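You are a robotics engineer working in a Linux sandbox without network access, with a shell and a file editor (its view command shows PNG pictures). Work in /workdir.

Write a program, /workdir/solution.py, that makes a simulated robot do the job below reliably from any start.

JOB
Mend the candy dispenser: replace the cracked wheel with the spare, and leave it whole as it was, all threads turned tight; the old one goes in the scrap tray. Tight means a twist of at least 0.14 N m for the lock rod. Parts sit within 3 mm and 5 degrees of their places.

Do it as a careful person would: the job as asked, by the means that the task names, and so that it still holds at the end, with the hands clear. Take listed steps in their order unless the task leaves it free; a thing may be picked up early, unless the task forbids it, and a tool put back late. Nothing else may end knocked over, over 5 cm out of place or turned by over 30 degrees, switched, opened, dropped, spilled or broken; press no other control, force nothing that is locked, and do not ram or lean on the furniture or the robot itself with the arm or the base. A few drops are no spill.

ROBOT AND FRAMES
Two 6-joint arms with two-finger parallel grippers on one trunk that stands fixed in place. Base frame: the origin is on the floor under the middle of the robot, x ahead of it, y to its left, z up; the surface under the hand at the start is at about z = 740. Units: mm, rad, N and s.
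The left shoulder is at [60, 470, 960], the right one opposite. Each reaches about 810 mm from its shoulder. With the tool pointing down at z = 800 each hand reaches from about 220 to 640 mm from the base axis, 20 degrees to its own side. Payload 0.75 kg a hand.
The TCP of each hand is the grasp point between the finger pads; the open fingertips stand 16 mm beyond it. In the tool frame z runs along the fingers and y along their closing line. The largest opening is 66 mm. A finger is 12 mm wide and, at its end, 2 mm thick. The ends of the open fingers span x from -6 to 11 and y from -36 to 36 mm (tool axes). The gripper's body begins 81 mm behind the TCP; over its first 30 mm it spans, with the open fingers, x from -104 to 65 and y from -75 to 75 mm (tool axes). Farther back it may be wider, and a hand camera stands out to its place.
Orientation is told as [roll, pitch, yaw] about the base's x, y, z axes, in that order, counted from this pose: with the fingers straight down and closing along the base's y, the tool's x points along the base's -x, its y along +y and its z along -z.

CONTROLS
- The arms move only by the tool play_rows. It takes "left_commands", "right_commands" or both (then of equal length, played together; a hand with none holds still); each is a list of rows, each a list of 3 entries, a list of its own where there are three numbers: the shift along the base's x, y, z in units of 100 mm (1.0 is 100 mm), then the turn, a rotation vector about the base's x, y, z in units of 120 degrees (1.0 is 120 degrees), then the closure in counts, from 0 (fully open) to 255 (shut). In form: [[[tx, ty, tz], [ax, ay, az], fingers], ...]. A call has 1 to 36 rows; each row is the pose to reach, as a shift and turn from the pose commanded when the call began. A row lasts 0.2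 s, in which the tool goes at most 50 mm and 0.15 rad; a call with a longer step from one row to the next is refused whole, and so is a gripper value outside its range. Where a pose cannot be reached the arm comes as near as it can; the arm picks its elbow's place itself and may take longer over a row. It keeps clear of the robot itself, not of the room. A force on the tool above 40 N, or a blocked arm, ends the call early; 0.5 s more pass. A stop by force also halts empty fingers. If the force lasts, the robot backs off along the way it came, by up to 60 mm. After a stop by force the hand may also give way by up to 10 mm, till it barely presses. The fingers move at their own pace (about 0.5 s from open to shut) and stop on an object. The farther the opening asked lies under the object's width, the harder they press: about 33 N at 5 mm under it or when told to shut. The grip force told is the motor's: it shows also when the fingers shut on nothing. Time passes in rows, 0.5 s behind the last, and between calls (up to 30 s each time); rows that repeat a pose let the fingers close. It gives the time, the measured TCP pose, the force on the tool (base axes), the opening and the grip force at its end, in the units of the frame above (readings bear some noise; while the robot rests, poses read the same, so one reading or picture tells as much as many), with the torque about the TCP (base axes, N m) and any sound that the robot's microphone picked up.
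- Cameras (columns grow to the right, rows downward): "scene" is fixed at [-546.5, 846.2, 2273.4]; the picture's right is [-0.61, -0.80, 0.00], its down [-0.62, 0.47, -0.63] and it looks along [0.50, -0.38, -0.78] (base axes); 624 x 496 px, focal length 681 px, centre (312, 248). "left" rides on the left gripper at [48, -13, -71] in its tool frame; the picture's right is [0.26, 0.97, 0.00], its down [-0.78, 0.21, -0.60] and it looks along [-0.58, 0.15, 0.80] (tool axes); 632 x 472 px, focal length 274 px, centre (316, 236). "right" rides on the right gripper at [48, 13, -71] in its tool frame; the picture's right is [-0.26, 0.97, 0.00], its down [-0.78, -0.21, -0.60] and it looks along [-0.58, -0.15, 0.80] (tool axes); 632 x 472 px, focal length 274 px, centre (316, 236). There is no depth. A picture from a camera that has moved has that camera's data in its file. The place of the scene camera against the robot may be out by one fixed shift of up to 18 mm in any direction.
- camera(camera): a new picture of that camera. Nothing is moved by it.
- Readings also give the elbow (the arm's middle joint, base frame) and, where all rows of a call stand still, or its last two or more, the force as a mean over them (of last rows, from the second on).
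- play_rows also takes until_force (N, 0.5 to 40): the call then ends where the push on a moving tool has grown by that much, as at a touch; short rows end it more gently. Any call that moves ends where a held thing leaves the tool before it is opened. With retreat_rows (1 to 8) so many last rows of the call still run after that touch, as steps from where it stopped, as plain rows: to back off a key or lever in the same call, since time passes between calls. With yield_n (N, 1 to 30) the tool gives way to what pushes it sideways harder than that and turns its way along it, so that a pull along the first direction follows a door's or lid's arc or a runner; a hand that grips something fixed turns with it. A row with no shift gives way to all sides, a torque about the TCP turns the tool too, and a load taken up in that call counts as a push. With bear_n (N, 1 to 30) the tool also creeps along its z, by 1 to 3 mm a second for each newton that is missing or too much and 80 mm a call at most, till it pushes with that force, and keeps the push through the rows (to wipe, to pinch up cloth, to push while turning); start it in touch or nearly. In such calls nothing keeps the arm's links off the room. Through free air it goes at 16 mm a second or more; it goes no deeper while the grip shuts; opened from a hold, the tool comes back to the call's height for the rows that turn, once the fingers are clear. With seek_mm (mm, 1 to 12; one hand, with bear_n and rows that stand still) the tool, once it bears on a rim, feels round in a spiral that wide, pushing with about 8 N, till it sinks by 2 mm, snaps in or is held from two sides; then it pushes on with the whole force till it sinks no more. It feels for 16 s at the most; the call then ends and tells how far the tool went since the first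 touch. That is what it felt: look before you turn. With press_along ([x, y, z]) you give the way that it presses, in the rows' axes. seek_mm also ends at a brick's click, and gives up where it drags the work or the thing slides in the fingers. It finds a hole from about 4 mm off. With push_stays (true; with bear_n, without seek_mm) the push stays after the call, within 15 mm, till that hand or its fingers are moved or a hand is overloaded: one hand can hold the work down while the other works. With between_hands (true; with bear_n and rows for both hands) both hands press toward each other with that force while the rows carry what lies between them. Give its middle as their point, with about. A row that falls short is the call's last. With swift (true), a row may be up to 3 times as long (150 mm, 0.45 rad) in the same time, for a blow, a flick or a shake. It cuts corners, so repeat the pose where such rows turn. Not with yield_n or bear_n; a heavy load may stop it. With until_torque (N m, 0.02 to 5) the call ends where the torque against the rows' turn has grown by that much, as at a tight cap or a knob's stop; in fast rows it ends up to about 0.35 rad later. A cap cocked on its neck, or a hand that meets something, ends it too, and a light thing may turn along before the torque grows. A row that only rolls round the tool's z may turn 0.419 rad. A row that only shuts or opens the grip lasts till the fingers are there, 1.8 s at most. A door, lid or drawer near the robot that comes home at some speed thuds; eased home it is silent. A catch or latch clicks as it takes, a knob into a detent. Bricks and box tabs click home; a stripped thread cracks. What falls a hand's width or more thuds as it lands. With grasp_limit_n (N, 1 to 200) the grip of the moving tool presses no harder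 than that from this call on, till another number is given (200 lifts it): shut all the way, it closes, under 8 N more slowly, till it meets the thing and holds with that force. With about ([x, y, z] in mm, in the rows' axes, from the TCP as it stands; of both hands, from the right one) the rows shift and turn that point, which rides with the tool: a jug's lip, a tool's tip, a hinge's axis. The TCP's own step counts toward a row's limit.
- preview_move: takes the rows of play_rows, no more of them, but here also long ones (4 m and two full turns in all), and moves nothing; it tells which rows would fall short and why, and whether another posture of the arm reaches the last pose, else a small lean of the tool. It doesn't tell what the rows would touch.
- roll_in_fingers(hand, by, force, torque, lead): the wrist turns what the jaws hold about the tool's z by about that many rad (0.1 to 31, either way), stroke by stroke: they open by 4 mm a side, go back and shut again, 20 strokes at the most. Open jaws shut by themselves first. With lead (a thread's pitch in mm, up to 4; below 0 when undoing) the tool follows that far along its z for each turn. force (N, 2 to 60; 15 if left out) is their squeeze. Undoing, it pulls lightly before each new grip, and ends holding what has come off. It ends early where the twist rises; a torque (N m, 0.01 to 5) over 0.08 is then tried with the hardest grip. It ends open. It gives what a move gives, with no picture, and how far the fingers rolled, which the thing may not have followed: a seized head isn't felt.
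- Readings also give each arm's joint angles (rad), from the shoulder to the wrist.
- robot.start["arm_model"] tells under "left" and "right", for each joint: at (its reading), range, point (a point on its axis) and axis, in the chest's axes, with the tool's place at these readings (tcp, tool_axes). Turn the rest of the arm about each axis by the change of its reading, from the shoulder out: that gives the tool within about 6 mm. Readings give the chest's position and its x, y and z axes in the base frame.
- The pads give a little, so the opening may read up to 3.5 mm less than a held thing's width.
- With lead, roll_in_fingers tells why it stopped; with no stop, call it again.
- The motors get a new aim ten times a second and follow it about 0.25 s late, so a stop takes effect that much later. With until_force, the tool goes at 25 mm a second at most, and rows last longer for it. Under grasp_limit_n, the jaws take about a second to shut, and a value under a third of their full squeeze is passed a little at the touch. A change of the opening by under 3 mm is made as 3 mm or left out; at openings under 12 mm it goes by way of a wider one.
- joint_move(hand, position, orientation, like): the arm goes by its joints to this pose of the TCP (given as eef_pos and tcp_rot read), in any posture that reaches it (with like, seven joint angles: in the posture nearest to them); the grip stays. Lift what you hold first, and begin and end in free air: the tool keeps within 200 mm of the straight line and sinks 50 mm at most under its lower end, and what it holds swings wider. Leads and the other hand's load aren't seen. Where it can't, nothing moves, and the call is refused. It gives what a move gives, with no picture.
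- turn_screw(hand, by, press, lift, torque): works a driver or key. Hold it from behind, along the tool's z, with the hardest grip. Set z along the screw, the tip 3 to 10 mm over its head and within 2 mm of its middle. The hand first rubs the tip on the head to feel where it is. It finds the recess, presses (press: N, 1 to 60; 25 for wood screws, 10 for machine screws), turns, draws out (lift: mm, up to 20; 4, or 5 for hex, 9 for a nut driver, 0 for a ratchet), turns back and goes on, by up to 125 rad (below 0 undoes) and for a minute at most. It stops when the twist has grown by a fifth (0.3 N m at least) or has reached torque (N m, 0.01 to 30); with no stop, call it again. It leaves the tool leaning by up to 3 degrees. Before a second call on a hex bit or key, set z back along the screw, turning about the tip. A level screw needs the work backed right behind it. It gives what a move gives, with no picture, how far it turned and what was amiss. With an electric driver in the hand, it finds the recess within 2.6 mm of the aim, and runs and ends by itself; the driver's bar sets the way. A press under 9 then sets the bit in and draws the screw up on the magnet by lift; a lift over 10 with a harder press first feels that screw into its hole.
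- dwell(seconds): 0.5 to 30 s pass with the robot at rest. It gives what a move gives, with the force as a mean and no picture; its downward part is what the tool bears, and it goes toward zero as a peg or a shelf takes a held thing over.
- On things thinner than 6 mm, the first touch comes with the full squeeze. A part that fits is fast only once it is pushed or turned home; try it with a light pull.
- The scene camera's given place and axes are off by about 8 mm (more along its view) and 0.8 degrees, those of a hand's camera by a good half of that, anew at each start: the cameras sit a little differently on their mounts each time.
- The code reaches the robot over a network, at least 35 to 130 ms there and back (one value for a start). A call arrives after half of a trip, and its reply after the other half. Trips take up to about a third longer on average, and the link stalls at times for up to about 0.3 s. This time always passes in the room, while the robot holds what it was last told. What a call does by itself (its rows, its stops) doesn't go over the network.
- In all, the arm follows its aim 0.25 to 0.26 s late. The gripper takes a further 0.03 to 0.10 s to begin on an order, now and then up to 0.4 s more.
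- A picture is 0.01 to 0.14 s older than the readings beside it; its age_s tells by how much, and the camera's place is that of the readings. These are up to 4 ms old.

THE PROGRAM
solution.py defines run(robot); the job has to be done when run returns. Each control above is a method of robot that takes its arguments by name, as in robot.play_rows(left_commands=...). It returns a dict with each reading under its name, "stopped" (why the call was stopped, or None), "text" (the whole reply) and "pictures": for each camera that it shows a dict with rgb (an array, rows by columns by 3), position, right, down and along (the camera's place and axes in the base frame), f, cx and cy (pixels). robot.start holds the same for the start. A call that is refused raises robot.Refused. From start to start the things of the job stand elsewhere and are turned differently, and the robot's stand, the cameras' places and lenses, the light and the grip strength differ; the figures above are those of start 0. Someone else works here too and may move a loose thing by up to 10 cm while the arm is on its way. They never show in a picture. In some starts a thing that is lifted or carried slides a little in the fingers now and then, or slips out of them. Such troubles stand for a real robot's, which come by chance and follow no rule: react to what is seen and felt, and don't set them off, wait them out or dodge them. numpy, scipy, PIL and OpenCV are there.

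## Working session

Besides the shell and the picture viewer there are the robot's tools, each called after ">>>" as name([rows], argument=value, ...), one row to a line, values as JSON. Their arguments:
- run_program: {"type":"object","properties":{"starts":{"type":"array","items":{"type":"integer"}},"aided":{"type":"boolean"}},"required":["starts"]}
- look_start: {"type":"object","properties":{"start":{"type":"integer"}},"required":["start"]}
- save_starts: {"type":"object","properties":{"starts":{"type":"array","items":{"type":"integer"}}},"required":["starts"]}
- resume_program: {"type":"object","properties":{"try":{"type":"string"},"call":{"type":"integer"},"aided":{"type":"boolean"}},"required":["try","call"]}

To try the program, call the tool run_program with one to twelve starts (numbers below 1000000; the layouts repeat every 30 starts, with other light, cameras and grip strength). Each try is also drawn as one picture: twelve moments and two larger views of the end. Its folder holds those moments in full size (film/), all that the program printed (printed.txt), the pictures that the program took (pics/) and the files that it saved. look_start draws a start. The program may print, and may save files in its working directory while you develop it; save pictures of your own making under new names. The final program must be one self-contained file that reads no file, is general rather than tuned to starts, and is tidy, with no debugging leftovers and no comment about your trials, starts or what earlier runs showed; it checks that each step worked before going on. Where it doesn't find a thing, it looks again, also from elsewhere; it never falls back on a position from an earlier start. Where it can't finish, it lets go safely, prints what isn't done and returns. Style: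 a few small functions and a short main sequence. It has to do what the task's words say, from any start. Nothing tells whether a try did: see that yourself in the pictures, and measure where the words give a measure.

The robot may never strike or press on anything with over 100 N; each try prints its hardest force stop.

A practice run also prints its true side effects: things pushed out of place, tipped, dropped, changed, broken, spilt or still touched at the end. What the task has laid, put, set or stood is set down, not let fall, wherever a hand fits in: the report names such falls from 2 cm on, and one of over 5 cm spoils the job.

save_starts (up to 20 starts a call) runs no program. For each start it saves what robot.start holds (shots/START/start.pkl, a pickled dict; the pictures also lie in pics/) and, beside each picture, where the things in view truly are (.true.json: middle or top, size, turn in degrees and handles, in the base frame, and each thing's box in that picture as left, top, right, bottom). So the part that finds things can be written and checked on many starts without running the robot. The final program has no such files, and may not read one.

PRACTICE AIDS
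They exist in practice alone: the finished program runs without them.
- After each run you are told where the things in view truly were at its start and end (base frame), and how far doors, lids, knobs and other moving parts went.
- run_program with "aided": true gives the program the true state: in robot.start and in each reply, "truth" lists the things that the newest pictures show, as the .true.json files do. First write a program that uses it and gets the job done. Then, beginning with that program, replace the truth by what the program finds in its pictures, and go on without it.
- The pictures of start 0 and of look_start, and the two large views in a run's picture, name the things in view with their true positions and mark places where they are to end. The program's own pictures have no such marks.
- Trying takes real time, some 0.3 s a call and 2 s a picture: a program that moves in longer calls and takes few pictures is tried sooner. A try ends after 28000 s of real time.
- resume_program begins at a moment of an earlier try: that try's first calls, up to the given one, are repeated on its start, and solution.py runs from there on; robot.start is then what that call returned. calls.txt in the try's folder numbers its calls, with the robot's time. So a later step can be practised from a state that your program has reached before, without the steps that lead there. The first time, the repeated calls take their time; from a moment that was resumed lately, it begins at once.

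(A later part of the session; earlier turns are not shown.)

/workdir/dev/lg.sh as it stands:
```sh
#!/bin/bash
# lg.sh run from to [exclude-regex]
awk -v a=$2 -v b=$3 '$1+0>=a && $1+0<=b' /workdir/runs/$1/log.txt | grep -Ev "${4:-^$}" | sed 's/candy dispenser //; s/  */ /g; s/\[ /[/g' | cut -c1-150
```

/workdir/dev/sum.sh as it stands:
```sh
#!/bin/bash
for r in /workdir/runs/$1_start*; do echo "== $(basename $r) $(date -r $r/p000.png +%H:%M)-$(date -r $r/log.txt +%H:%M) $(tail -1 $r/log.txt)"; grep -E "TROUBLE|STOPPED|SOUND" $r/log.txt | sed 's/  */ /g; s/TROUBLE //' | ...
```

>>> run_program(starts=[0,1,2,3,16,29,6,10,11,12,13,14], aided=true)

```text
start 0: the program ran to its end; ended at 736 s after 331 calls; force stops 0; side effects: none; picture: runs/035_start0/film.png
truly, at the start (base frame, mm): candy dispenser base middle [297.0, 203.0, 802.0], turned -29.0 degrees; spare middle [267.0, -77.0, 751.0], turned 164.0 degrees; brush disc middle [302.0, 212.0, 843.0], turned -29.0 degrees; candy dispenser globe middle [302.0, 212.0, 876.0], turned -29.0 degrees; candy dispenser lid middle [302.0, 212.0, 926.0], turned -29.0 degrees; lock rod middle [302.0, 212.0, 908.0], turned -29.0 degrees; cracked wheel middle [302.0, 212.0, 821.0], turned -29.0 degrees; scrap tray top [462.0, -177.0, 744.0], turned -106.0 degrees; leaflet middle [561.0, 453.0, 873.0], turned -74.0 degrees; scrap tray middle [462.0, -177.0, 753.0], turned -106.0 degrees
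truly, at the end (base frame, mm): candy dispenser base middle [292.0, 204.0, 802.0], turned -61.0 degrees; brush disc middle [301.0, 210.0, 843.0], turned -62.0 degrees; candy dispenser globe middle [301.0, 210.0, 876.0], turned -67.0 degrees; candy dispenser lid middle [301.0, 210.0, 926.0], turned -63.0 degrees; lock rod middle [301.0, 209.0, 908.0], turned 42.0 degrees; cracked wheel middle [463.0, -177.0, 755.0], turned -60.0 degrees; scrap tray top [462.0, -177.0, 744.0], turned -106.0 degrees; leaflet middle [561.0, 453.0, 873.0], turned -74.0 degrees

start 1: the program ran to its end; ended at 677 s after 311 calls; force stops 0; side effects: none; picture: runs/035_start1/film.png
truly, at the start (base frame, mm): candy dispenser base middle [477.0, 149.0, 802.0], turned -81.0 degrees; spare middle [289.0, -22.0, 751.0], turned 43.0 degrees; brush disc middle [487.0, 150.0, 843.0], turned -81.0 degrees; candy dispenser globe middle [487.0, 150.0, 876.0], turned -81.0 degrees; candy dispenser lid middle [487.0, 150.0, 926.0], turned -81.0 degrees; lock rod middle [487.0, 150.0, 908.0], turned -81.0 degrees; scrap tray top [565.0, -246.0, 744.0], turned -99.0 degrees
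truly, at the end (base frame, mm): candy dispenser base middle [478.0, 151.0, 802.0], turned -83.0 degrees; brush disc middle [489.0, 152.0, 843.0], turned -83.0 degrees; candy dispenser globe middle [489.0, 152.0, 876.0], turned -81.0 degrees; candy dispenser lid middle [489.0, 153.0, 926.0], turned -85.0 degrees; lock rod middle [489.0, 152.0, 908.0], turned -34.0 degrees; cracked wheel middle [563.0, -238.0, 755.0], turned -160.0 degrees; scrap tray top [565.0, -246.0, 744.0], turned -99.0 degrees

start 2: the program ran to its end; ended at 807 s after 346 calls; force stops 0; side effects: none; picture: runs/035_start2/film.png
truly, at the start (base frame, mm): candy dispenser base middle [410.0, 57.0, 802.0], turned -113.0 degrees; spare middle [365.0, -155.0, 751.0], turned -28.0 degrees; brush disc middle [420.0, 53.0, 843.0], turned -113.0 degrees; candy dispenser globe middle [420.0, 53.0, 876.0], turned -113.0 degrees; candy dispenser lid middle [420.0, 53.0, 926.0], turned -113.0 degrees; lock rod middle [420.0, 53.0, 908.0], turned -113.0 degrees; cracked wheel middle [420.0, 53.0, 821.0], turned -113.0 degrees; scrap tray top [457.0, -329.0, 744.0], turned -125.0 degrees; leaflet middle [684.0, 213.0, 873.0], turned -107.0 degrees; scrap tray middle [457.0, -329.0, 753.0], turned -125.0 degrees
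truly, at the end (base frame, mm): candy dispenser base middle [409.0, 60.0, 802.0], turned -118.0 degrees; brush disc middle [419.0, 55.0, 843.0], turned -118.0 degrees; candy dispenser globe middle [419.0, 55.0, 876.0], turned -120.0 degrees; candy dispenser lid middle [419.0, 55.0, 926.0], turned -118.0 degrees; lock rod middle [418.0, 55.0, 908.0], turned -37.0 degrees; cracked wheel middle [453.0, -332.0, 755.0], turned 69.0 degrees; scrap tray top [457.0, -329.0, 744.0], turned -125.0 degrees; scrap tray middle [457.0, -329.0, 753.0], turned -125.0 degrees

start 3: the program ran to its end; ended at 793 s after 346 calls; force stops 0; side effects: none; picture: runs/035_start3/film.png
truly, at the start (base frame, mm): candy dispenser base middle [261.0, 113.0, 802.0], turned -143.0 degrees; spare middle [461.0, 97.0, 751.0], turned 143.0 degrees; brush disc middle [267.0, 105.0, 843.0], turned -143.0 degrees; candy dispenser globe middle [267.0, 105.0, 876.0], turned -143.0 degrees; candy dispenser lid middle [267.0, 105.0, 926.0], turned -143.0 degrees; lock rod middle [267.0, 105.0, 908.0], turned -143.0 degrees; cracked wheel middle [267.0, 105.0, 821.0], turned -143.0 degrees; scrap tray top [298.0, -206.0, 744.0], turned -79.0 degrees; scrap tray middle [298.0, -206.0, 753.0], turned -79.0 degrees; leaflet middle [721.0, 215.0, 873.0], turned -93.0 degrees
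truly, at the end (base frame, mm): candy dispenser base middle [262.0, 113.0, 802.0], turned -147.0 degrees; candy dispenser globe middle [268.0, 104.0, 876.0], turned -151.0 degrees; candy dispenser lid middle [267.0, 104.0, 926.0], turned -149.0 degrees; lock rod middle [268.0, 104.0, 908.0], turned -167.0 degrees; cracked wheel middle [300.0, -203.0, 755.0], turned 166.0 degrees; scrap tray top [298.0, -206.0, 744.0], turned -79.0 degrees; scrap tray middle [298.0, -206.0, 753.0], turned -79.0 degrees

start 16: the program ran to its end; ended at 407 s after 184 calls; force stops 0; side effects: none; picture: runs/035_start16/film.png
truly, at the start (base frame, mm): candy dispenser base middle [383.0, 72.0, 802.0], turned -84.0 degrees; spare middle [222.0, 15.0, 751.0], turned -135.0 degrees; brush disc middle [394.0, 73.0, 843.0], turned -84.0 degrees; candy dispenser globe middle [394.0, 73.0, 876.0], turned -84.0 degrees; candy dispenser lid middle [394.0, 73.0, 926.0], turned -84.0 degrees; lock rod middle [394.0, 73.0, 908.0], turned -84.0 degrees; cracked wheel middle [394.0, 73.0, 821.0], turned -84.0 degrees; scrap tray top [352.0, -244.0, 744.0], turned -117.0 degrees; scrap tray middle [352.0, -244.0, 753.0], turned -117.0 degrees
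truly, at the end (base frame, mm): candy dispenser base middle [383.0, 73.0, 802.0], turned -80.0 degrees; spare middle [222.0, 15.0, 751.0], turned -135.0 degrees; brush disc middle [362.0, 555.0, 749.0], turned -21.0 degrees; candy dispenser globe middle [501.0, 432.0, 782.0], turned -20.0 degrees; candy dispenser lid middle [399.0, 274.0, 754.0], turned -51.0 degrees; lock rod middle [400.0, 274.0, 790.0], turned -55.0 degrees; cracked wheel middle [357.0, -248.0, 755.0], turned -84.0 degrees; scrap tray top [352.0, -244.0, 744.0], turned -117.0 degrees; scrap tray middle [352.0, -244.0, 753.0], turned -117.0 degrees
Stopped, as row 1 steps farther than a row can; nothing moved. Not done: put in the spare wheel, put back the brush disc, put back the globe, put back the lid, tighten the lock rod

start 29: the program ran to its end; ended at 646 s after 256 calls; force stops 0; side effects: none; picture: runs/035_start29/film.png
truly, at the start (base frame, mm): candy dispenser base middle [327.0, 3.0, 802.0], turned -82.0 degrees; spare middle [339.0, -205.0, 751.0], turned -59.0 degrees; brush disc middle [337.0, 4.0, 843.0], turned -82.0 degrees; candy dispenser globe middle [337.0, 4.0, 876.0], turned -82.0 degrees; candy dispenser lid middle [337.0, 4.0, 926.0], turned -82.0 degrees; lock rod middle [337.0, 4.0, 908.0], turned -82.0 degrees; cracked wheel middle [337.0, 4.0, 821.0], turned -82.0 degrees; scrap tray top [525.0, -209.0, 744.0], turned -56.0 degrees; scrap tray middle [525.0, -209.0, 753.0], turned -56.0 degrees; leaflet middle [603.0, 190.0, 873.0], turned -102.0 degrees
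truly, at the end (base frame, mm): candy dispenser base middle [328.0, 4.0, 802.0], turned -79.0 degrees; spare middle [339.0, -205.0, 751.0], turned -59.0 degrees; brush disc middle [535.0, 527.0, 749.0], turned -19.0 degrees; candy dispenser globe middle [358.0, 465.0, 782.0], turned -76.0 degrees; candy dispenser lid middle [380.0, 267.0, 754.0], turned -49.0 degrees; cracked wheel middle [283.0, 203.0, 751.0], turned -141.0 degrees; scrap tray top [525.0, -209.0, 744.0], turned -56.0 degrees
Stopped, as the cracked wheel is out of reach. Not done: scrap the cracked wheel, put in the spare wheel, put back the brush disc, put back the globe, put back the lid, tighten the lock rod

start 6: the program ran to its end; ended at 690 s after 328 calls; force stops 0; side effects: none; picture: runs/035_start6/film.png
truly, at the start (base frame, mm): candy dispenser base middle [392.0, 219.0, 802.0], turned -41.0 degrees; spare middle [345.0, -25.0, 751.0], turned -52.0 degrees; brush disc middle [399.0, 227.0, 843.0], turned -41.0 degrees; candy dispenser globe middle [399.0, 227.0, 876.0], turned -41.0 degrees; candy dispenser lid middle [399.0, 227.0, 926.0], turned -41.0 degrees; lock rod middle [399.0, 227.0, 908.0], turned -41.0 degrees; cracked wheel middle [399.0, 227.0, 821.0], turned -41.0 degrees; scrap tray top [581.0, -250.0, 744.0], turned -95.0 degrees; leaflet middle [741.0, 296.0, 873.0], turned -89.0 degrees
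truly, at the end (base frame, mm): candy dispenser base middle [391.0, 220.0, 802.0], turned -45.0 degrees; brush disc middle [399.0, 227.0, 843.0], turned -45.0 degrees; candy dispenser globe middle [400.0, 227.0, 876.0], turned -40.0 degrees; candy dispenser lid middle [399.0, 227.0, 926.0], turned -45.0 degrees; lock rod middle [399.0, 227.0, 908.0], turned 58.0 degrees; cracked wheel middle [580.0, -244.0, 755.0], turned -64.0 degrees; scrap tray top [581.0, -250.0, 744.0], turned -95.0 degrees

start 10: the program ran to its end; ended at 645 s after 314 calls; force stops 0; side effects: none; picture: runs/035_start10/film.png
truly, at the start (base frame, mm): candy dispenser base middle [406.0, 192.0, 802.0], turned -86.0 degrees; spare middle [233.0, 76.0, 751.0], turned -37.0 degrees; brush disc middle [416.0, 193.0, 843.0], turned -86.0 degrees; candy dispenser globe middle [416.0, 193.0, 876.0], turned -86.0 degrees; candy dispenser lid middle [416.0, 193.0, 926.0], turned -86.0 degrees; lock rod middle [416.0, 193.0, 908.0], turned -86.0 degrees; cracked wheel middle [416.0, 193.0, 821.0], turned -86.0 degrees; scrap tray top [306.0, -210.0, 744.0], turned -91.0 degrees; scrap tray middle [306.0, -210.0, 753.0], turned -91.0 degrees
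truly, at the end (base frame, mm): candy dispenser base middle [407.0, 193.0, 802.0], turned -83.0 degrees; brush disc middle [417.0, 195.0, 843.0], turned -83.0 degrees; candy dispenser globe middle [416.0, 195.0, 876.0], turned -78.0 degrees; candy dispenser lid middle [416.0, 194.0, 926.0], turned -88.0 degrees; lock rod middle [415.0, 195.0, 914.0], turned -89.0 degrees; cracked wheel middle [312.0, -216.0, 755.0], turned -120.0 degrees; scrap tray top [306.0, -210.0, 744.0], turned -91.0 degrees; scrap tray middle [306.0, -210.0, 753.0], turned -91.0 degrees
Stopped, as the knob is not to be seen. Not done: put back the lid, tighten the lock rod

start 11: the program ran to its end; ended at 890 s after 408 calls; force stops 0; side effects: none; picture: runs/035_start11/film.png
truly, at the start (base frame, mm): candy dispenser base middle [393.0, 179.0, 802.0], turned -130.0 degrees; spare middle [335.0, -47.0, 751.0], turned -63.0 degrees; brush disc middle [401.0, 172.0, 843.0], turned -130.0 degrees; candy dispenser globe middle [401.0, 172.0, 876.0], turned -130.0 degrees; candy dispenser lid middle [401.0, 172.0, 926.0], turned -130.0 degrees; lock rod middle [401.0, 172.0, 908.0], turned -130.0 degrees; cracked wheel middle [401.0, 172.0, 821.0], turned -130.0 degrees; scrap tray top [516.0, -211.0, 744.0], turned -110.0 degrees; scrap tray middle [516.0, -211.0, 753.0], turned -110.0 degrees
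truly, at the end (base frame, mm): candy dispenser base middle [396.0, 180.0, 802.0], turned -135.0 degrees; spare middle [403.0, 173.0, 821.0], turned -15.0 degrees; brush disc middle [403.0, 173.0, 843.0], turned -136.0 degrees; candy dispenser globe middle [403.0, 173.0, 876.0], turned -133.0 degrees; candy dispenser lid middle [403.0, 173.0, 926.0], turned -126.0 degrees; lock rod middle [404.0, 173.0, 908.0], turned -11.0 degrees

start 12: the program ran to its end; ended at 732 s after 346 calls; force stops 1, the hardest at 56 N; side effects: none; picture: runs/035_start12/film.png
truly, at the start (base frame, mm): candy dispenser base middle [415.0, 334.0, 802.0], turned -40.0 degrees; spare middle [451.0, 80.0, 751.0], turned -4.0 degrees; brush disc middle [422.0, 342.0, 843.0], turned -40.0 degrees; candy dispenser globe middle [422.0, 342.0, 876.0], turned -40.0 degrees; candy dispenser lid middle [422.0, 342.0, 926.0], turned -40.0 degrees; lock rod middle [422.0, 342.0, 908.0], turned -40.0 degrees; scrap tray top [473.0, -121.0, 744.0], turned -114.0 degrees
truly, at the end (base frame, mm): candy dispenser base middle [415.0, 335.0, 802.0], turned -45.0 degrees; brush disc middle [422.0, 343.0, 843.0], turned -46.0 degrees; candy dispenser globe middle [422.0, 343.0, 876.0], turned -39.0 degrees; candy dispenser lid middle [421.0, 342.0, 926.0], turned -37.0 degrees; lock rod middle [422.0, 342.0, 908.0], turned 78.0 degrees; cracked wheel middle [475.0, -120.0, 755.0], turned -99.0 degrees; scrap tray top [473.0, -121.0, 744.0], turned -114.0 degrees

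start 13: the program ran to its end; ended at 707 s after 325 calls; force stops 0; side effects: none; picture: runs/035_start13/film.png
truly, at the start (base frame, mm): candy dispenser base middle [327.0, 176.0, 802.0], turned -98.0 degrees; spare middle [310.0, -113.0, 751.0], turned -127.0 degrees; brush disc middle [338.0, 174.0, 843.0], turned -98.0 degrees; candy dispenser globe middle [338.0, 174.0, 876.0], turned -98.0 degrees; candy dispenser lid middle [338.0, 174.0, 926.0], turned -98.0 degrees; lock rod middle [338.0, 174.0, 908.0], turned -98.0 degrees; cracked wheel middle [338.0, 174.0, 821.0], turned -98.0 degrees; scrap tray top [478.0, -278.0, 744.0], turned -61.0 degrees; scrap tray middle [478.0, -278.0, 753.0], turned -61.0 degrees
truly, at the end (base frame, mm): candy dispenser base middle [327.0, 179.0, 802.0], turned -112.0 degrees; candy dispenser globe middle [337.0, 175.0, 876.0], turned -114.0 degrees; candy dispenser lid middle [337.0, 175.0, 926.0], turned -104.0 degrees; lock rod middle [337.0, 175.0, 908.0], turned -129.0 degrees; cracked wheel middle [479.0, -276.0, 755.0], turned -121.0 degrees; scrap tray top [478.0, -278.0, 744.0], turned -61.0 degrees; scrap tray middle [478.0, -278.0, 753.0], turned -61.0 degrees

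start 14: the program ran to its end; ended at 706 s after 313 calls; force stops 0; side effects: none; picture: runs/035_start14/film.png
truly, at the start (base frame, mm): candy dispenser base middle [292.0, 224.0, 802.0], turned -105.0 degrees; spare middle [369.0, 36.0, 751.0], turned -170.0 degrees; brush disc middle [302.0, 221.0, 843.0], turned -105.0 degrees; candy dispenser globe middle [302.0, 221.0, 876.0], turned -105.0 degrees; candy dispenser lid middle [302.0, 221.0, 926.0], turned -105.0 degrees; lock rod middle [302.0, 221.0, 908.0], turned -105.0 degrees; scrap tray top [451.0, -151.0, 744.0], turned -68.0 degrees; scrap tray middle [451.0, -151.0, 753.0], turned -68.0 degrees; leaflet middle [625.0, 311.0, 873.0], turned -99.0 degrees
truly, at the end (base frame, mm): candy dispenser base middle [293.0, 225.0, 802.0], turned -115.0 degrees; brush disc middle [302.0, 220.0, 843.0], turned -115.0 degrees; candy dispenser globe middle [303.0, 220.0, 876.0], turned -111.0 degrees; candy dispenser lid middle [303.0, 221.0, 926.0], turned -114.0 degrees; lock rod middle [303.0, 221.0, 908.0], turned -9.0 degrees; cracked wheel middle [453.0, -149.0, 755.0], turned -172.0 degrees; scrap tray top [451.0, -151.0, 744.0], turned -68.0 degrees
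```

```bash
cd /workdir; dev/sum.sh 035 7
```

```text
== 035_start0 07:18-07:46 331  736.1  END cpu 22.199635715
161 359.8 the spare wheel is no longer where it was;318 712.2 STOPPED stopped in row 10 (left hand): the torque grew by th;321 715.8 STOPPED stopped in row 4 (left hand): the torque grew by the;
== 035_start1 07:18-07:42 311  677.2  END cpu 22.193262902
301 655.8 STOPPED stopped in row 12 (left hand): the torque grew by th;
== 035_start10 07:19-07:40 314  645.4  END cpu 24.256676109
278 593.3 the knob is not to be seen;285 602.4 the knob is not to be seen;292 611.6 the knob is not to be seen;299 620.9 the knob is not to be seen;306 630.2 the knob is not to be seen;313 639.4 the knob is not to be seen;
== 035_start11 07:18-07:52 408  890.4  END cpu 29.974180277
142 316.3 the cracked wheel is no longer where it was;384 836.3 the rod does not get tight;397 869.0 STOPPED stopped in row 16 (left hand): the torque grew by th;
== 035_start12 07:18-07:43 346  731.8  END cpu 23.587883621000003
170 365.7 STOPPED stopped in row 8 (left hand): the force on the tool ;170 365.7 stopped in row 8 (left hand): the force on the tool passed i;187 409.9 the spare wheel is no longer where it was;335 712.1 STOPPED stopped in row 11 (left hand): the torque grew by th;
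== 035_start13 07:18-07:44 325  707.0  END cpu 22.3376768
314 686.4 STOPPED stopped in row 10 (left hand): the torque grew by th;
== 035_start14 07:19-07:44 313  705.7  END cpu 22.646816018000003

== 035_start16 07:18-07:31 178  406.9  END cpu 16.355394021000002

== 035_start2 07:18-07:46 346  807.1  END cpu 24.283414446
165 391.6 the spare wheel is no longer where it was;335 785.4 STOPPED stopped in row 9 (left hand): the torque grew by the;
== 035_start29 07:18-07:38 256  645.7  END cpu 19.813621166
139 322.0 the cracked wheel is out of reach;163 386.5 the cracked wheel is out of reach;187 450.6 the cracked wheel is out of reach;209 510.7 the cracked wheel is out of reach;231 574.6 the cracked wheel is out of reach;255 638.2 the cracked wheel is out of reach;
== 035_start3 07:19-07:47 346  793.1  END cpu 22.310363625
133 295.6 something is in the way of the cracked wheel;330 767.2 STOPPED stopped in row 26 (left hand): the torque grew by th;
== 035_start6 07:19-07:43 328  690.2  END cpu 21.855120019
315 668.5 STOPPED stopped in row 33 (left hand): the torque grew by th;
```

```bash
cd /workdir; cat > dev/tt.sh <<'E'
#!/bin/bash
# tightening summary: per twist: angle, torque, z, base yaw, rod yaw rel. to base
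for r in "$@"; do echo "== $r"; awk -v from="${FROM:-tighten_rod}" -v to="${TO:-zzzz}" '{l=$0} /TRUE candy dispenser base/{sub(/.*\[/,"",l); split(l,a," "); b=a[4]+0} /TRUE lock rod/{sub(/.*\[/,"",l); split(l,a," "); y=a[4]+0; z=a[3]-900} $0~from{on=1} $0~to{exit} on&&/knob_rise ->/{printf "RISE%s ",$5} on&&/STOPPED/{printf "STOP "} on&&/twist/&&$10<40{sub(/.* w [0-9.]* \[/,"",l); sub(/\].*/,"",l); split(l,a," "); printf "[%s %s z%.0f b%d r%d/%d] ",$4,$8,a[3]-900,b,(y-b+720)%360,z}' /workdir/runs/$r/log.txt; echo; done
E
chmod +x dev/tt.sh; dev/tt.sh 035_start{0,1,2,3,6,11,12,13,14}; FROM=take_off_lid TO="twist 4.71" dev/tt.sh 035_start{0,1,2,3,6,10,11,12,13,14,16,29} | paste - -
```

```text
== 035_start0
RISE(4.37 [4.71 0.04 z65 b-28 r87/13] [4.71 0.08 z64 b-29 r179/12] [4.71 0.11 z64 b-30 r271/12] [4.71 0.04 z63 b-32 r3/11] [2.60 0.08 z63 b-32 r214/10] [0.04 0.04 z63 b-32 r212/10] [1.97 0.03 z63 b-30 r97/10] [0.04 0.07 z63 b-30 r94/10] [2.60 0.09 z63 b-32 r308/10] [0.04 0.1 z63 b-32 r306/10] [2.03 0.03 z63 b-32 r189/10] [0.04 0.08 z63 b-32 r187/10] [2.60 0.13 z63 b-33 r38/9] [0.04 0.13 z63 b-33 r36/9] [2.04 0.04 z63 b-33 r279/9] [0.04 0.03 z63 b-33 r277/9] [2.60 0.13 z63 b-34 r129/9] [0.04 0.11 z63 b-34 r127/9] STOP [2.03 -0.18 z63 b-46 r103/9] [0.04 0.34 z63 b-46 r103/9] [0.04 0.08 z63 b-50 r103/9] STOP [1.32 -0.06 z63 b-60 r103/8] [0.04 0.36 z63 b-60 r103/8] RISE(0.77 
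== 035_start1
RISE(5.23 [4.71 0.11 z66 b-81 r68/13] [4.71 0.05 z66 b-82 r160/12] [4.71 0.06 z65 b-82 r250/11] [4.71 0.08 z64 b-82 r341/11] [4.71 0.09 z64 b-82 r72/10] [4.71 0.09 z63 b-83 r163/9] [2.60 0.11 z62 b-83 r14/9] [0.04 0.09 z62 b-83 r12/9] [2.09 0.07 z62 b-83 r252/8] [0.04 0.09 z62 b-83 r250/8] [2.60 0.05 z63 b-83 r101/8] [0.04 0.09 z63 b-83 r99/8] STOP [2.03 -0.15 z62 b-83 r49/8] [0.04 0.35 z62 b-83 r49/8] RISE(-0.31 
== 035_start2
RISE(4.42 [4.71 0.09 z67 b-112 r92/13] [4.71 0.05 z66 b-112 r182/12] [4.71 0.04 z66 b-112 r272/11] [4.71 0.09 z65 b-113 r3/11] [2.60 0.08 z65 b-113 r214/10] [0.04 0.03 z65 b-113 r211/10] [2.21 0.06 z65 b-113 r85/10] [0.04 0.03 z65 b-113 r83/10] [2.60 0.07 z63 b-114 r295/10] [0.04 0.06 z63 b-114 r292/10] [2.03 0.06 z62 b-115 r177/9] [0.04 0.06 z62 b-115 r175/9] [2.60 0.08 z66 b-115 r26/9] [0.04 0.08 z66 b-115 r23/9] [2.03 0.06 z65 b-115 r267/8] [0.04 0.05 z65 b-115 r265/8] [2.60 0.06 z62 b-115 r116/8] [0.04 0.05 z62 b-115 r113/8] STOP [2.03 -0.19 z62 b-118 r81/8] [0.04 0.22 z62 b-118 r81/8] [0.04 0.67 z62 b-118 r81/8] RISE(-1.14 
== 035_start3
RISE(5.20 [4.71 0.06 z65 b-143 r91/14] [4.71 0.07 z65 b-144 r183/13] [4.71 0.11 z65 b-145 r274/13] [4.71 0.05 z64 b-145 r4/12] [4.71 0.07 z64 b-146 r94/11] [4.71 0.09 z63 b-146 r184/10] [2.60 0.11 z63 b-146 r36/10] [0.04 0.07 z63 b-146 r33/10] [1.86 0.04 z63 b-146 r287/10] [0.04 0.03 z63 b-146 r284/10] [2.60 0.09 z63 b-146 r135/9] [0.04 0.02 z63 b-146 r133/9] [2.03 0.07 z63 b-146 r16/9] [0.04 0.06 z63 b-146 r14/9] [2.60 0.05 z63 b-146 r225/9] [0.04 0.04 z63 b-146 r223/9] [2.03 0.06 z62 b-146 r107/8] [0.04 0.08 z62 b-146 r104/8] STOP [2.60 -0.26 z62 b-147 r351/8] [0.04 0.24 z62 b-147 r351/8] [0.04 0.29 z62 b-147 r349/8] [0.04 0.3 z62 b-147 r347/8] [0.04 0.32 z62 b-147 r345/8] [0.04 0.3 z62 b-147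 r342/8] [0.04 0.33 z62 b-147 r340/8] [0.04 0.64 z62 b-147 r340/8] RISE(-0.26 
== 035_start6
RISE(4.58 [4.71 0.07 z63 b-41 r88/13] [4.71 0.1 z63 b-41 r178/12] [4.71 0.1 z63 b-41 r269/11] [4.71 0.06 z62 b-43 r1/11] [4.71 0.07 z61 b-44 r92/10] [2.60 0.03 z61 b-44 r303/9] [0.04 0.09 z61 b-44 r301/9] [2.34 0.04 z61 b-45 r168/9] [0.04 0.03 z61 b-45 r165/9] [2.60 0.07 z60 b-45 r16/9] [0.04 0.08 z60 b-45 r14/9] [2.03 0.05 z60 b-45 r257/8] [0.04 0.05 z60 b-45 r255/8] STOP [2.60 -0.2 z60 b-45 r109/8] [0.04 0.28 z60 b-45 r109/8] [0.04 0.29 z60 b-45 r106/8] [0.04 0.31 z60 b-45 r104/8] [0.04 0.49 z60 b-45 r103/8] RISE(-1.04 
== 035_start11
RISE(6.72 [4.71 0.04 z69 b-128 r164/14] [4.71 0.01 z69 b-128 r255/14] [4.71 0.0 z69 b-128 r345/14] [4.71 0.05 z68 b-128 r75/14] [4.71 0.07 z67 b-128 r164/13] [4.71 0.05 z65 b-132 r259/12] [2.60 0.06 z65 b-132 r110/12] [0.04 0.1 z65 b-132 r108/12] [2.20 0.05 z65 b-132 r342/11] [0.04 0.04 z65 b-132 r340/11] [2.60 0.09 z65 b-133 r193/11] [0.04 0.07 z65 b-133 r190/11] [2.03 0.09 z65 b-133 r73/11] [0.04 0.1 z65 b-133 r71/11] [2.60 0.08 z66 b-133 r283/10] [0.04 0.07 z66 b-133 r280/10] [2.02 0.04 z66 b-133 r164/10] [0.04 0.09 z66 b-133 r162/10] [2.60 0.11 z66 b-133 r13/9] [0.04 0.08 z66 b-133 r11/9] [2.04 0.09 z65 b-133 r254/9] [0.04 0.08 z65 b-133 r252/9] [2.60 0.12 z65 b-133 r103/9] [0.04 0.07 z65 b-133 r101/9] [2.04 0.09 z65 b-134 r345/9] [0.04 0.03 z65 b-134 r342/9] RISE(0.55 [2.60 0.07 z62 b-134 r194/8] [0.04 0.07 z62 b-134 r192/8] STOP [2.06 -0.21 z62 b-135 r124/8] [0.04 0.33 z62 b-135 r124/8] [0.04 0.66 z62 b-135 r124/8] RISE(0.05 
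== 035_start12
RISE(5.87 [4.71 0.11 z65 b-40 r129/13] [4.71 0.09 z64 b-40 r220/12] [4.71 0.09 z64 b-40 r310/11] [4.71 0.1 z63 b-40 r40/11] [4.71 0.05 z63 b-40 r131/10] [4.71 0.09 z62 b-41 r222/9] [2.60 0.04 z62 b-41 r73/9] [0.04 0.06 z62 b-41 r70/9] [1.92 0.1 z62 b-41 r320/8] [0.04 0.1 z62 b-41 r318/8] [2.60 0.07 z62 b-41 r169/8] [0.04 0.09 z62 b-41 r166/8] STOP [2.03 -0.19 z61 b-44 r123/8] [0.04 0.32 z61 b-44 r123/8] [0.04 0.57 z61 b-45 r123/8] RISE(1.22 
== 035_start13
RISE(3.97 [4.71 0.06 z64 b-100 r325/13] [4.71 0.05 z63 b-101 r57/12] [4.71 0.07 z63 b-103 r149/12] [4.71 0.04 z62 b-104 r240/11] [2.60 0.08 z62 b-104 r91/10] [0.04 0.12 z62 b-104 r88/10] [1.72 0.1 z62 b-104 r349/10] [0.04 0.03 z62 b-104 r347/10] [2.60 0.04 z62 b-104 r198/9] [0.04 0.07 z62 b-104 r196/9] [2.04 0.1 z62 b-104 r79/9] [0.04 0.11 z62 b-104 r77/9] [2.60 0.06 z61 b-105 r289/9] [0.04 0.08 z61 b-105 r287/9] [2.03 0.14 z61 b-105 r170/8] [0.04 0.11 z61 b-105 r168/8] [2.60 0.05 z61 b-105 r19/8] [0.04 0.03 z61 b-105 r17/8] STOP [2.03 -0.22 z61 b-112 r343/8] [0.04 0.34 z61 b-112 r343/8] [0.04 0.74 z61 b-112 r343/8] RISE(-0.84 
== 035_start14
RISE(4.02 [4.71 0.03 z63 b-108 r94/13] [4.71 0.0 z63 b-108 r184/12] [4.71 0.07 z63 b-109 r275/11] [4.71 0.03 z62 b-109 r6/11] [2.60 0.08 z62 b-109 r217/10] [0.04 0.06 z62 b-109 r215/10] [2.28 0.07 z62 b-109 r84/10] [0.04 0.09 z62 b-109 r82/10] [2.60 0.08 z62 b-109 r293/9] [0.04 0.06 z62 b-109 r290/9] [2.03 0.06 z61 b-109 r174/9] [0.04 0.08 z61 b-109 r172/9] [2.60 0.07 z61 b-109 r23/9] [0.04 0.07 z61 b-109 r21/9] [2.03 0.07 z61 b-109 r264/8] [0.04 0.05 z61 b-109 r262/8] [2.60 0.28 z61 b-112 r116/8] [0.04 0.24 z61 b-112 r114/8] [0.04 0.3 z61 b-114 r114/8] [0.04 0.27 z60 b-115 r112/8] [0.04 0.3 z61 b-115 r110/8] [0.04 0.27 z61 b-115 r108/8] [0.04 0.37 z61 b-115 r106/8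] RISE(-0.44 
== 035_start0	RISE(-0.31 [-0.60 -0.08 z61 b-28 r33/8] [-4.11 -0.09 z61 b-28 r268/9] 
== 035_start1	RISE(-0.30 [-0.60 -0.03 z60 b-81 r34/8] [-4.11 -0.07 z61 b-81 r269/9] 
== 035_start2	RISE(-0.31 [-0.60 -0.04 z60 b-112 r33/8] [-4.11 -0.04 z61 b-112 r269/9] 
== 035_start3	RISE(-0.30 [-0.60 -0.08 z61 b-143 r34/8] [-4.11 -0.11 z62 b-143 r270/9] 
== 035_start6	RISE(-0.23 [-0.60 -0.08 z63 b-41 r34/8] [-4.11 -0.1 z64 b-41 r269/9] 
== 035_start10	RISE(-0.40 [-0.60 -0.08 z60 b-83 r31/8] [-4.11 -0.08 z60 b-83 r267/9] 
== 035_start11	RISE(-0.46 [-0.60 -0.06 z61 b-130 r34/8] [-4.11 -0.07 z61 b-130 r270/9] 
== 035_start12	RISE(-0.19 [-0.60 -0.09 z60 b-40 r34/8] [-4.11 -0.02 z61 b-40 r269/9] 
== 035_start13	RISE(-0.32 [-0.60 -0.06 z59 b-98 r33/8] [-4.11 -0.1 z59 b-98 r269/9] 
== 035_start14	RISE(0.03 [-0.60 -0.02 z62 b-105 r33/8] [-4.11 -0.04 z63 b-105 r269/9] 
== 035_start16	RISE(-0.32 [-0.60 -0.08 z63 b-81 r31/8] [-4.11 -0.08 z64 b-81 r266/9] 
== 035_start29	RISE(-0.34 [-0.60 -0.08 z60 b-81 r33/8] [-4.11 -0.04 z60 b-80 r268/9] 
```

```bash
cd /workdir
dev/lg.sh 035_start12 163 190 'PIC'; echo; dev/lg.sh 035_start16 174 190 PIC | head -20; echo; dev/lg.sh 035_start3 128 137 PIC
```

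```text
163 350.5 jaws 0 21.3 [452.2 76. 766.7][0.1 0. ]y-71.9 F2
163 350.5 fetch -> [424.3 340. 810. ][0. 0.]y79.4
163 350.5 line_up left [424.3 340. 810. ][0. 0.]y79.4 
164 357.5 TRUE spare [429. 314. 892. 80. 0.]
164 357.5 go 21 [433. 313.2 907.9][0.3 0.2]y11.5 miss [0.7 1.1 -0.7] F15
165 357.5 fit WHEEL_WHITE (0.83 [428.9 312.4 881.4][-0.6 -0.3]y79.4) d [-0.3 0.1 0.2] c0.60
165 357.5 fit BASE (0.95 [422.2 340.9 740.8][-0. 0.]y-40.6) d [0. 0.3 0.8] c0.70
165 357.5 enter left [422.2 340.9 810. ][0. 0.]y79.2 
166 359.6 TRUE spare [423. 343. 892. 80. 0.]
166 359.6 go 4 [427.1 342.6 908.5][0.4 0. ]y11.8 miss [0.5 0.8 0. ] F16
167 359.6 fit WHEEL_WHITE (0.85 [423. 341.6 881.9][-0.5 0.2]y79.6) d [-0. -0.1 -0.1] c0.62
168 361.7 TRUE spare [424. 342. 880. 80. 0.]
168 361.7 go 4 [427.3 341.9 895.8][0.1 0.1]y11.6 miss [0.8 0.2 1.2] F6
169 363.6 TRUE spare [423. 342. 867. 80. 0.]
169 363.6 go 5 [426.5 341.5 883.1][0. 0.1]y11.6 miss [-0.1 -0.2 1.5] F4
170 365.7 STOPPED stopped in row 8 (left hand): the force on the tool passed its limit at 56 N (the readings are from after the stop); the commanded p
170 365.7 TRUE spare [423. 342. 854. 79. 1.]
170 365.7 TROUBLE stopped in row 8 (left hand): the force on the tool passed its limit at 56 N (the readings are from after the stop); the commanded p
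170 365.7 recover stopped in row 8 (left hand): the force on the tool passed its limit at 56 N (the readings are from after the stop); the commanded p
171 367.6 TRUE spare [422. 343. 870. 79. 2.]
171 367.6 go 4 [426.8 342.4 883.4][0.7 0. ]y11.4 miss [-0.9 0.8 -4.2] F9
171 367.6 set_down left [440. 880. 740.][0. 0.]y139.2 
172 375.5 TRUE spare [435. 879. 960. 139. 3.]
173 379.1 TRUE spare [438. 883. 781. 139. 2.]
173 379.1 go 46 [442.6 884. 794.2][-0.3 -0.1]y71.4 miss [1.2 -0.1 -2.4] F5
174 379.9 TRUE spare [437. 882. 780. 139. 3.]
175 379.9 fit WHEEL_WHITE (0.87 [439.7 878. 769.6][1.2 2.4]y139.4) d [-0.5 -1.3 2.3] c0.86
176 382.4 TRUE spare [436. 884. 761. 139. 0.]
176 382.4 go 6 [440.6 884.6 774.5][0.6 1.9]y71.3 miss [-1. 0.1 0.1] F26
177 384.5 TRUE spare [436. 884. 751. 139. 0.]
177 384.5 go 5 [441.3 885.2 764.5][0.4 1.8]y71.3 miss [-0.3 0.6 4.1] F20
178 385.9 TRUE spare [440. 883. 751. 140. 0.]
178 385.9 jaws 41.3 41.3 [440.8 885.6 764.6][0.4 1.9]y71.3 F15
179 388.1 go 5 [440.9 884.5 795.9][0.5 2. ]y71.3 miss [0.3 0. -0.8] F10
179 388.1 put_back spare wheel 
179 388.1 locate left dispenser 
181 397.2 go 35 [398.5 349.3 923. ][0. -0.1]y-19.8 miss [-0.2 0. 1. ] F7
182 398.6 jaws 66.0 66.1 [398.4 349.7 922.5][-0. 0.]y-19.8 F2
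183 398.6 fit BASE (0.93 [423.6 339.8 738.6][-0.8 0.5]y-40.6) d [1.4 -1.1 -1.4] c0.98
183 398.6 fetch left spare wheel <3> 
183 398.6 plan left spare wheel <3> 
183 398.6 plan -> ([1.1 -2.8 26. ][0. -0.]y-67.5 [421.9 340.8 810. ][0. 0.]y79.2)
183 398.6 locate left spare wheel 
184 406.3 go 31 [422.5 861.7 871.5][0.1 0.2]y47.4 miss [0.2 -0.1 0.5] F6
185 406.3 fit WHEEL_WHITE (0.81 [443.3 879. 740. ][-0.4 -0.2]y138.9) d [-1. -1.2 -0. ] c0.93
185 406.3 plan left spare wheel <3> 
185 406.3 plan -> ([1.1 -2.8 26. ][0. -0.]y-67.5 [421.9 340.8 810. ][0. 0.]y79.2)
185 406.3 pick left spare wheel [1.1 -2.8 26. ][0. -0.]y-67.5 
186 409.9 TRUE spare [392. 845. 751. 139. 0.]
186 409.9 go 12 [442.9 880.3 797. ][0. 0.]y71.3 miss [-0.8 -1.3 -1. ] F6
187 409.9 TROUBLE the spare wheel is no longer where it was
187 409.9 recover the spare wheel is no longer where it was 
188 411.5 jaws 66.0 66.1 [442.8 880.4 797. ][0. 0.]y71.3 F16
189 413.7 go 5 [441.3 879.8 835.5][-0.3 -0. ]y71.2 miss [-1.5 -0.6 -1.5] F7
189 413.7 put_back spare wheel 
189 413.7 locate left dispenser 

174 391.7 go 10 [223.4 21. 809.3][-0.2 0.6]y-104.9 miss [-1.8 4.5 43.3] F5
175 393.7 go 4 [222.4 23.9 820.8][-0.6 1.7]y-105.0 miss [-2.8 7.3 39.7] F5
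176 396.6 go 9 [223.4 21.4 810.1][-0.4 1.1]y-105.0 miss [-1.8 4.9 44. ] F5
176 396.6 recover row 1 steps farther than a row can; nothing moved 
176 396.6 recover row 1 steps farther than a row can; nothing moved 
176 396.6 recover row 1 steps farther than a row can; nothing moved 
176 396.6 recover row 1 steps farther than a row can; nothing moved 
176 396.6 recover row 1 steps farther than a row can; nothing moved 
178 406.9 go 37 [226.7 469.7 1120.3][-0.6 -0.3]y0.2 miss [-3.3 -0.3 50.3] F11
178 406.9 END cpu 16.355394021000002

128 282.1 go 6 [272.1 106.2 836.5][0.2 -0. ]y0.3 miss [0.1 -0.8 0.7] F7
129 283.4 jaws 0 22.5 [272.1 106.2 836.5][0.2 -0. ]y0.3 F1
129 283.4 set_down left [380. -20. 740.][0. 0.]y-142.1 
130 291.4 TRUE cracked wheel [377. -23. 800. 98. 0.]
131 293.0 TRUE cracked wheel [376. -23. 780. 98. 0.]
131 293.0 go 35 [377.7 -23.2 795.5][0.2 -0.1]y-119.4 miss [-0.1 -0.9 -1.2] F9
132 293.0 fit WHEEL_BROWN (0.83 [379.4 -20.5 768.9][-0.4 0.1]y-141.2) d [-0.6 0.5 0. ] c0.92
133 295.6 TRUE cracked wheel [380. -27. 768. 97. 1.]
133 295.6 go 6 [380.8 -26.9 782.8][0.6 -0.9]y-120.4 miss [2.4 -4.1 6.1] F9
133 295.6 TROUBLE something is in the way of the cracked wheel
133 295.6 recover something is in the way of the cracked wheel 
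134 297.6 TRUE cracked wheel [380. -28. 790. 97. 1.]
134 297.6 go 4 [381.5 -27.5 805.6][0.9 -1.3]y-120.4 miss [0.6 -0.6 2.8] F20
134 297.6 set_down left [540. 540. 740.][0. 0.]y-22.2 
135 305.5 TRUE cracked wheel [539. 536. 902. -143. 0.]
136 308.1 TRUE cracked wheel [541. 536. 783. -144. 0.]
136 308.1 go 40 [543.1 539.8 797.8][0.4 -0. ]y-0.4 miss [-0.1 -0.2 1.2] F6
137 308.1 fit WHEEL_BROWN (0.87 [540.1 539.9 771.2][-0.3 -0.2]y-22.4) d [0.1 0. -0. ] c0.93
```

```bash
cd /workdir; dev/lg.sh 035_start29 108 165 'PIC|go |jaws|fit' | head -50;  for s in 0:161 2:165 11:142; do dev/lg.sh 035_start${s%:*} $((${s#*:}-3)) ${s#*:} 'PIC|plan'; done
```

```text
112 244.3 set_down left [540. 520. 740.][0. 0.]y-20.7 
113 252.2 TRUE brush disc [534. 527. 1025. -19. 0.]
114 256.4 TRUE brush disc [535. 529. 779. -19. 0.]
116 258.7 TRUE brush disc [534. 527. 760. -19. 0.]
117 260.9 TRUE brush disc [535. 527. 749. -19. 0.]
119 264.4 scrap cracked wheel 
119 264.4 set_aside cracked wheel {'handover': True}
119 264.4 locate left cracked wheel 
123 276.7 plan left cracked wheel <378> <378> 
123 276.7 plan -> ([-0. -3. 26.][-0. -0.]y-90.0 [280. 200. 740.][0. 0.]y8.8)
123 276.7 pick left cracked wheel [-0. -3. 26.][-0. -0.]y-90.0 
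128 285.9 TRUE cracked wheel [338. 5. 821. -80. 0.]
128 285.9 set_down left [280. 200. 740.][0. 0.]y8.8 
129 292.3 TRUE cracked wheel [278. 206. 781. -110. 0.]
131 294.7 TRUE cracked wheel [277. 208. 761. -110. 1.]
132 296.9 TRUE cracked wheel [280. 206. 751. -110. 0.]
134 300.4 locate right scrap tray 
137 315.2 fetch right cracked wheel <24> 
137 315.2 plan right cracked wheel <24> 
137 315.2 plan -> ([-1.4 -3.5 25.8][12.4 29.9]y67.5 [530.5 -195.5 744. ][0. 0.]y35.1)
137 315.2 locate right cracked wheel 
139 322.0 plan right cracked wheel <24> 
139 322.0 TROUBLE the cracked wheel is out of reach
139 322.0 recover the cracked wheel is out of reach 
141 325.8 scrap cracked wheel 
141 325.8 locate right scrap tray 
143 331.4 fetch right cracked wheel <24> 
143 331.4 plan right cracked wheel <24> 
143 331.4 set_aside cracked wheel left {'handover': True}
143 331.4 locate left cracked wheel 
147 346.1 plan left cracked wheel <333> <333> 
147 346.1 plan -> ([-0. -3. 26.][-0. -0.]y-90.0 [280. 200. 740.][0. 0.]y8.7)
147 346.1 pick left cracked wheel [-0. -3. 26.][-0. -0.]y-90.0 
154 360.8 TRUE cracked wheel [281. 206. 751. -110. 0.]
154 360.8 set_down left [280. 200. 740.][0. 0.]y8.7 
155 363.6 TRUE cracked wheel [280. 207. 779. -110. 0.]
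157 365.9 TRUE cracked wheel [280. 207. 762. -110. 0.]
158 368.1 TRUE cracked wheel [281. 206. 751. -109. 0.]
160 371.5 locate right cracked wheel 
163 386.5 plan right cracked wheel <24> 
163 386.5 TROUBLE the cracked wheel is out of reach
163 386.5 recover the cracked wheel is out of reach 
165 390.4 scrap cracked wheel 
165 390.4 locate right scrap tray 
158 354.0 go 20 [246.1 -55.7 972.2][-0. 0.2]y-70.5 miss [0.2 0.1 1.2] F32
159 354.0 fit WHEEL_WHITE (0.87 [254.7 -79.7 739.9][-0.3 0.5]y43.4) d [0.5 -0.4 -0.1] c0.92
159 354.0 pick left spare wheel [-2.8 -1.1 26. ][-0. -0.]y-157.5 
160 359.8 TRUE spare [252. -25. 751. 163. 0.]
160 359.8 go 19 [254.8 -81.7 798.8][0.3 -0.5]y-114.2 miss [1.6 0.1 0.9] F7
161 359.8 TROUBLE the spare wheel is no longer where it was
161 359.8 recover the spare wheel is no longer where it was 
162 387.0 go 27 [340.2 -176.2 869.9][-0.2 -0.3]y46.2 miss [-2. 0.2 -1.1] F6
163 387.0 fit WHEEL_WHITE (0.73 [373.5 -151.2 740.3][-0.5 -0.2]y-27.6) d [-0.9 -2.8 0.3] c0.87
163 387.0 pick right spare wheel [-0.3 -0.3 26.4][12. 12.]y45.0 
164 391.6 TRUE spare [444. -169. 751. -29. 0.]
164 391.6 go 14 [362.6 -154.9 797.4][16.6 4.9]y17.2 miss [-0.7 -0.3 0.3] F7
165 391.6 TROUBLE the spare wheel is no longer where it was
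165 391.6 recover the spare wheel is no longer where it was 
139 312.3 go 13 [407.2 -1.7 868.2][-0.1 -0.1]y53.3 miss [1.1 -2. -2.8] F12
140 312.3 fit WHEEL_BROWN (0.88 [418.3 16.7 741.7][-0.7 -0.1]y53.2) d [-2.5 1.3 1.7] c0.93
140 312.3 pick right cracked wheel [-0.4 0. 26.4][16.9 0. ]y0.0 
141 316.3 go 12 [408.1 7.8 796.4][10.4 13.4]y53.4 miss [-2.5 -1.3 -1.2] F4
142 316.3 fit WHEEL_BROWN (0.64 [417.3 16.8 739.4][-0.1 0. ]y22.1) d [0.4 -0.3 -0.6] c0.81
142 316.3 TROUBLE the cracked wheel is no longer where it was
142 316.3 recover the cracked wheel is no longer where it was 
```

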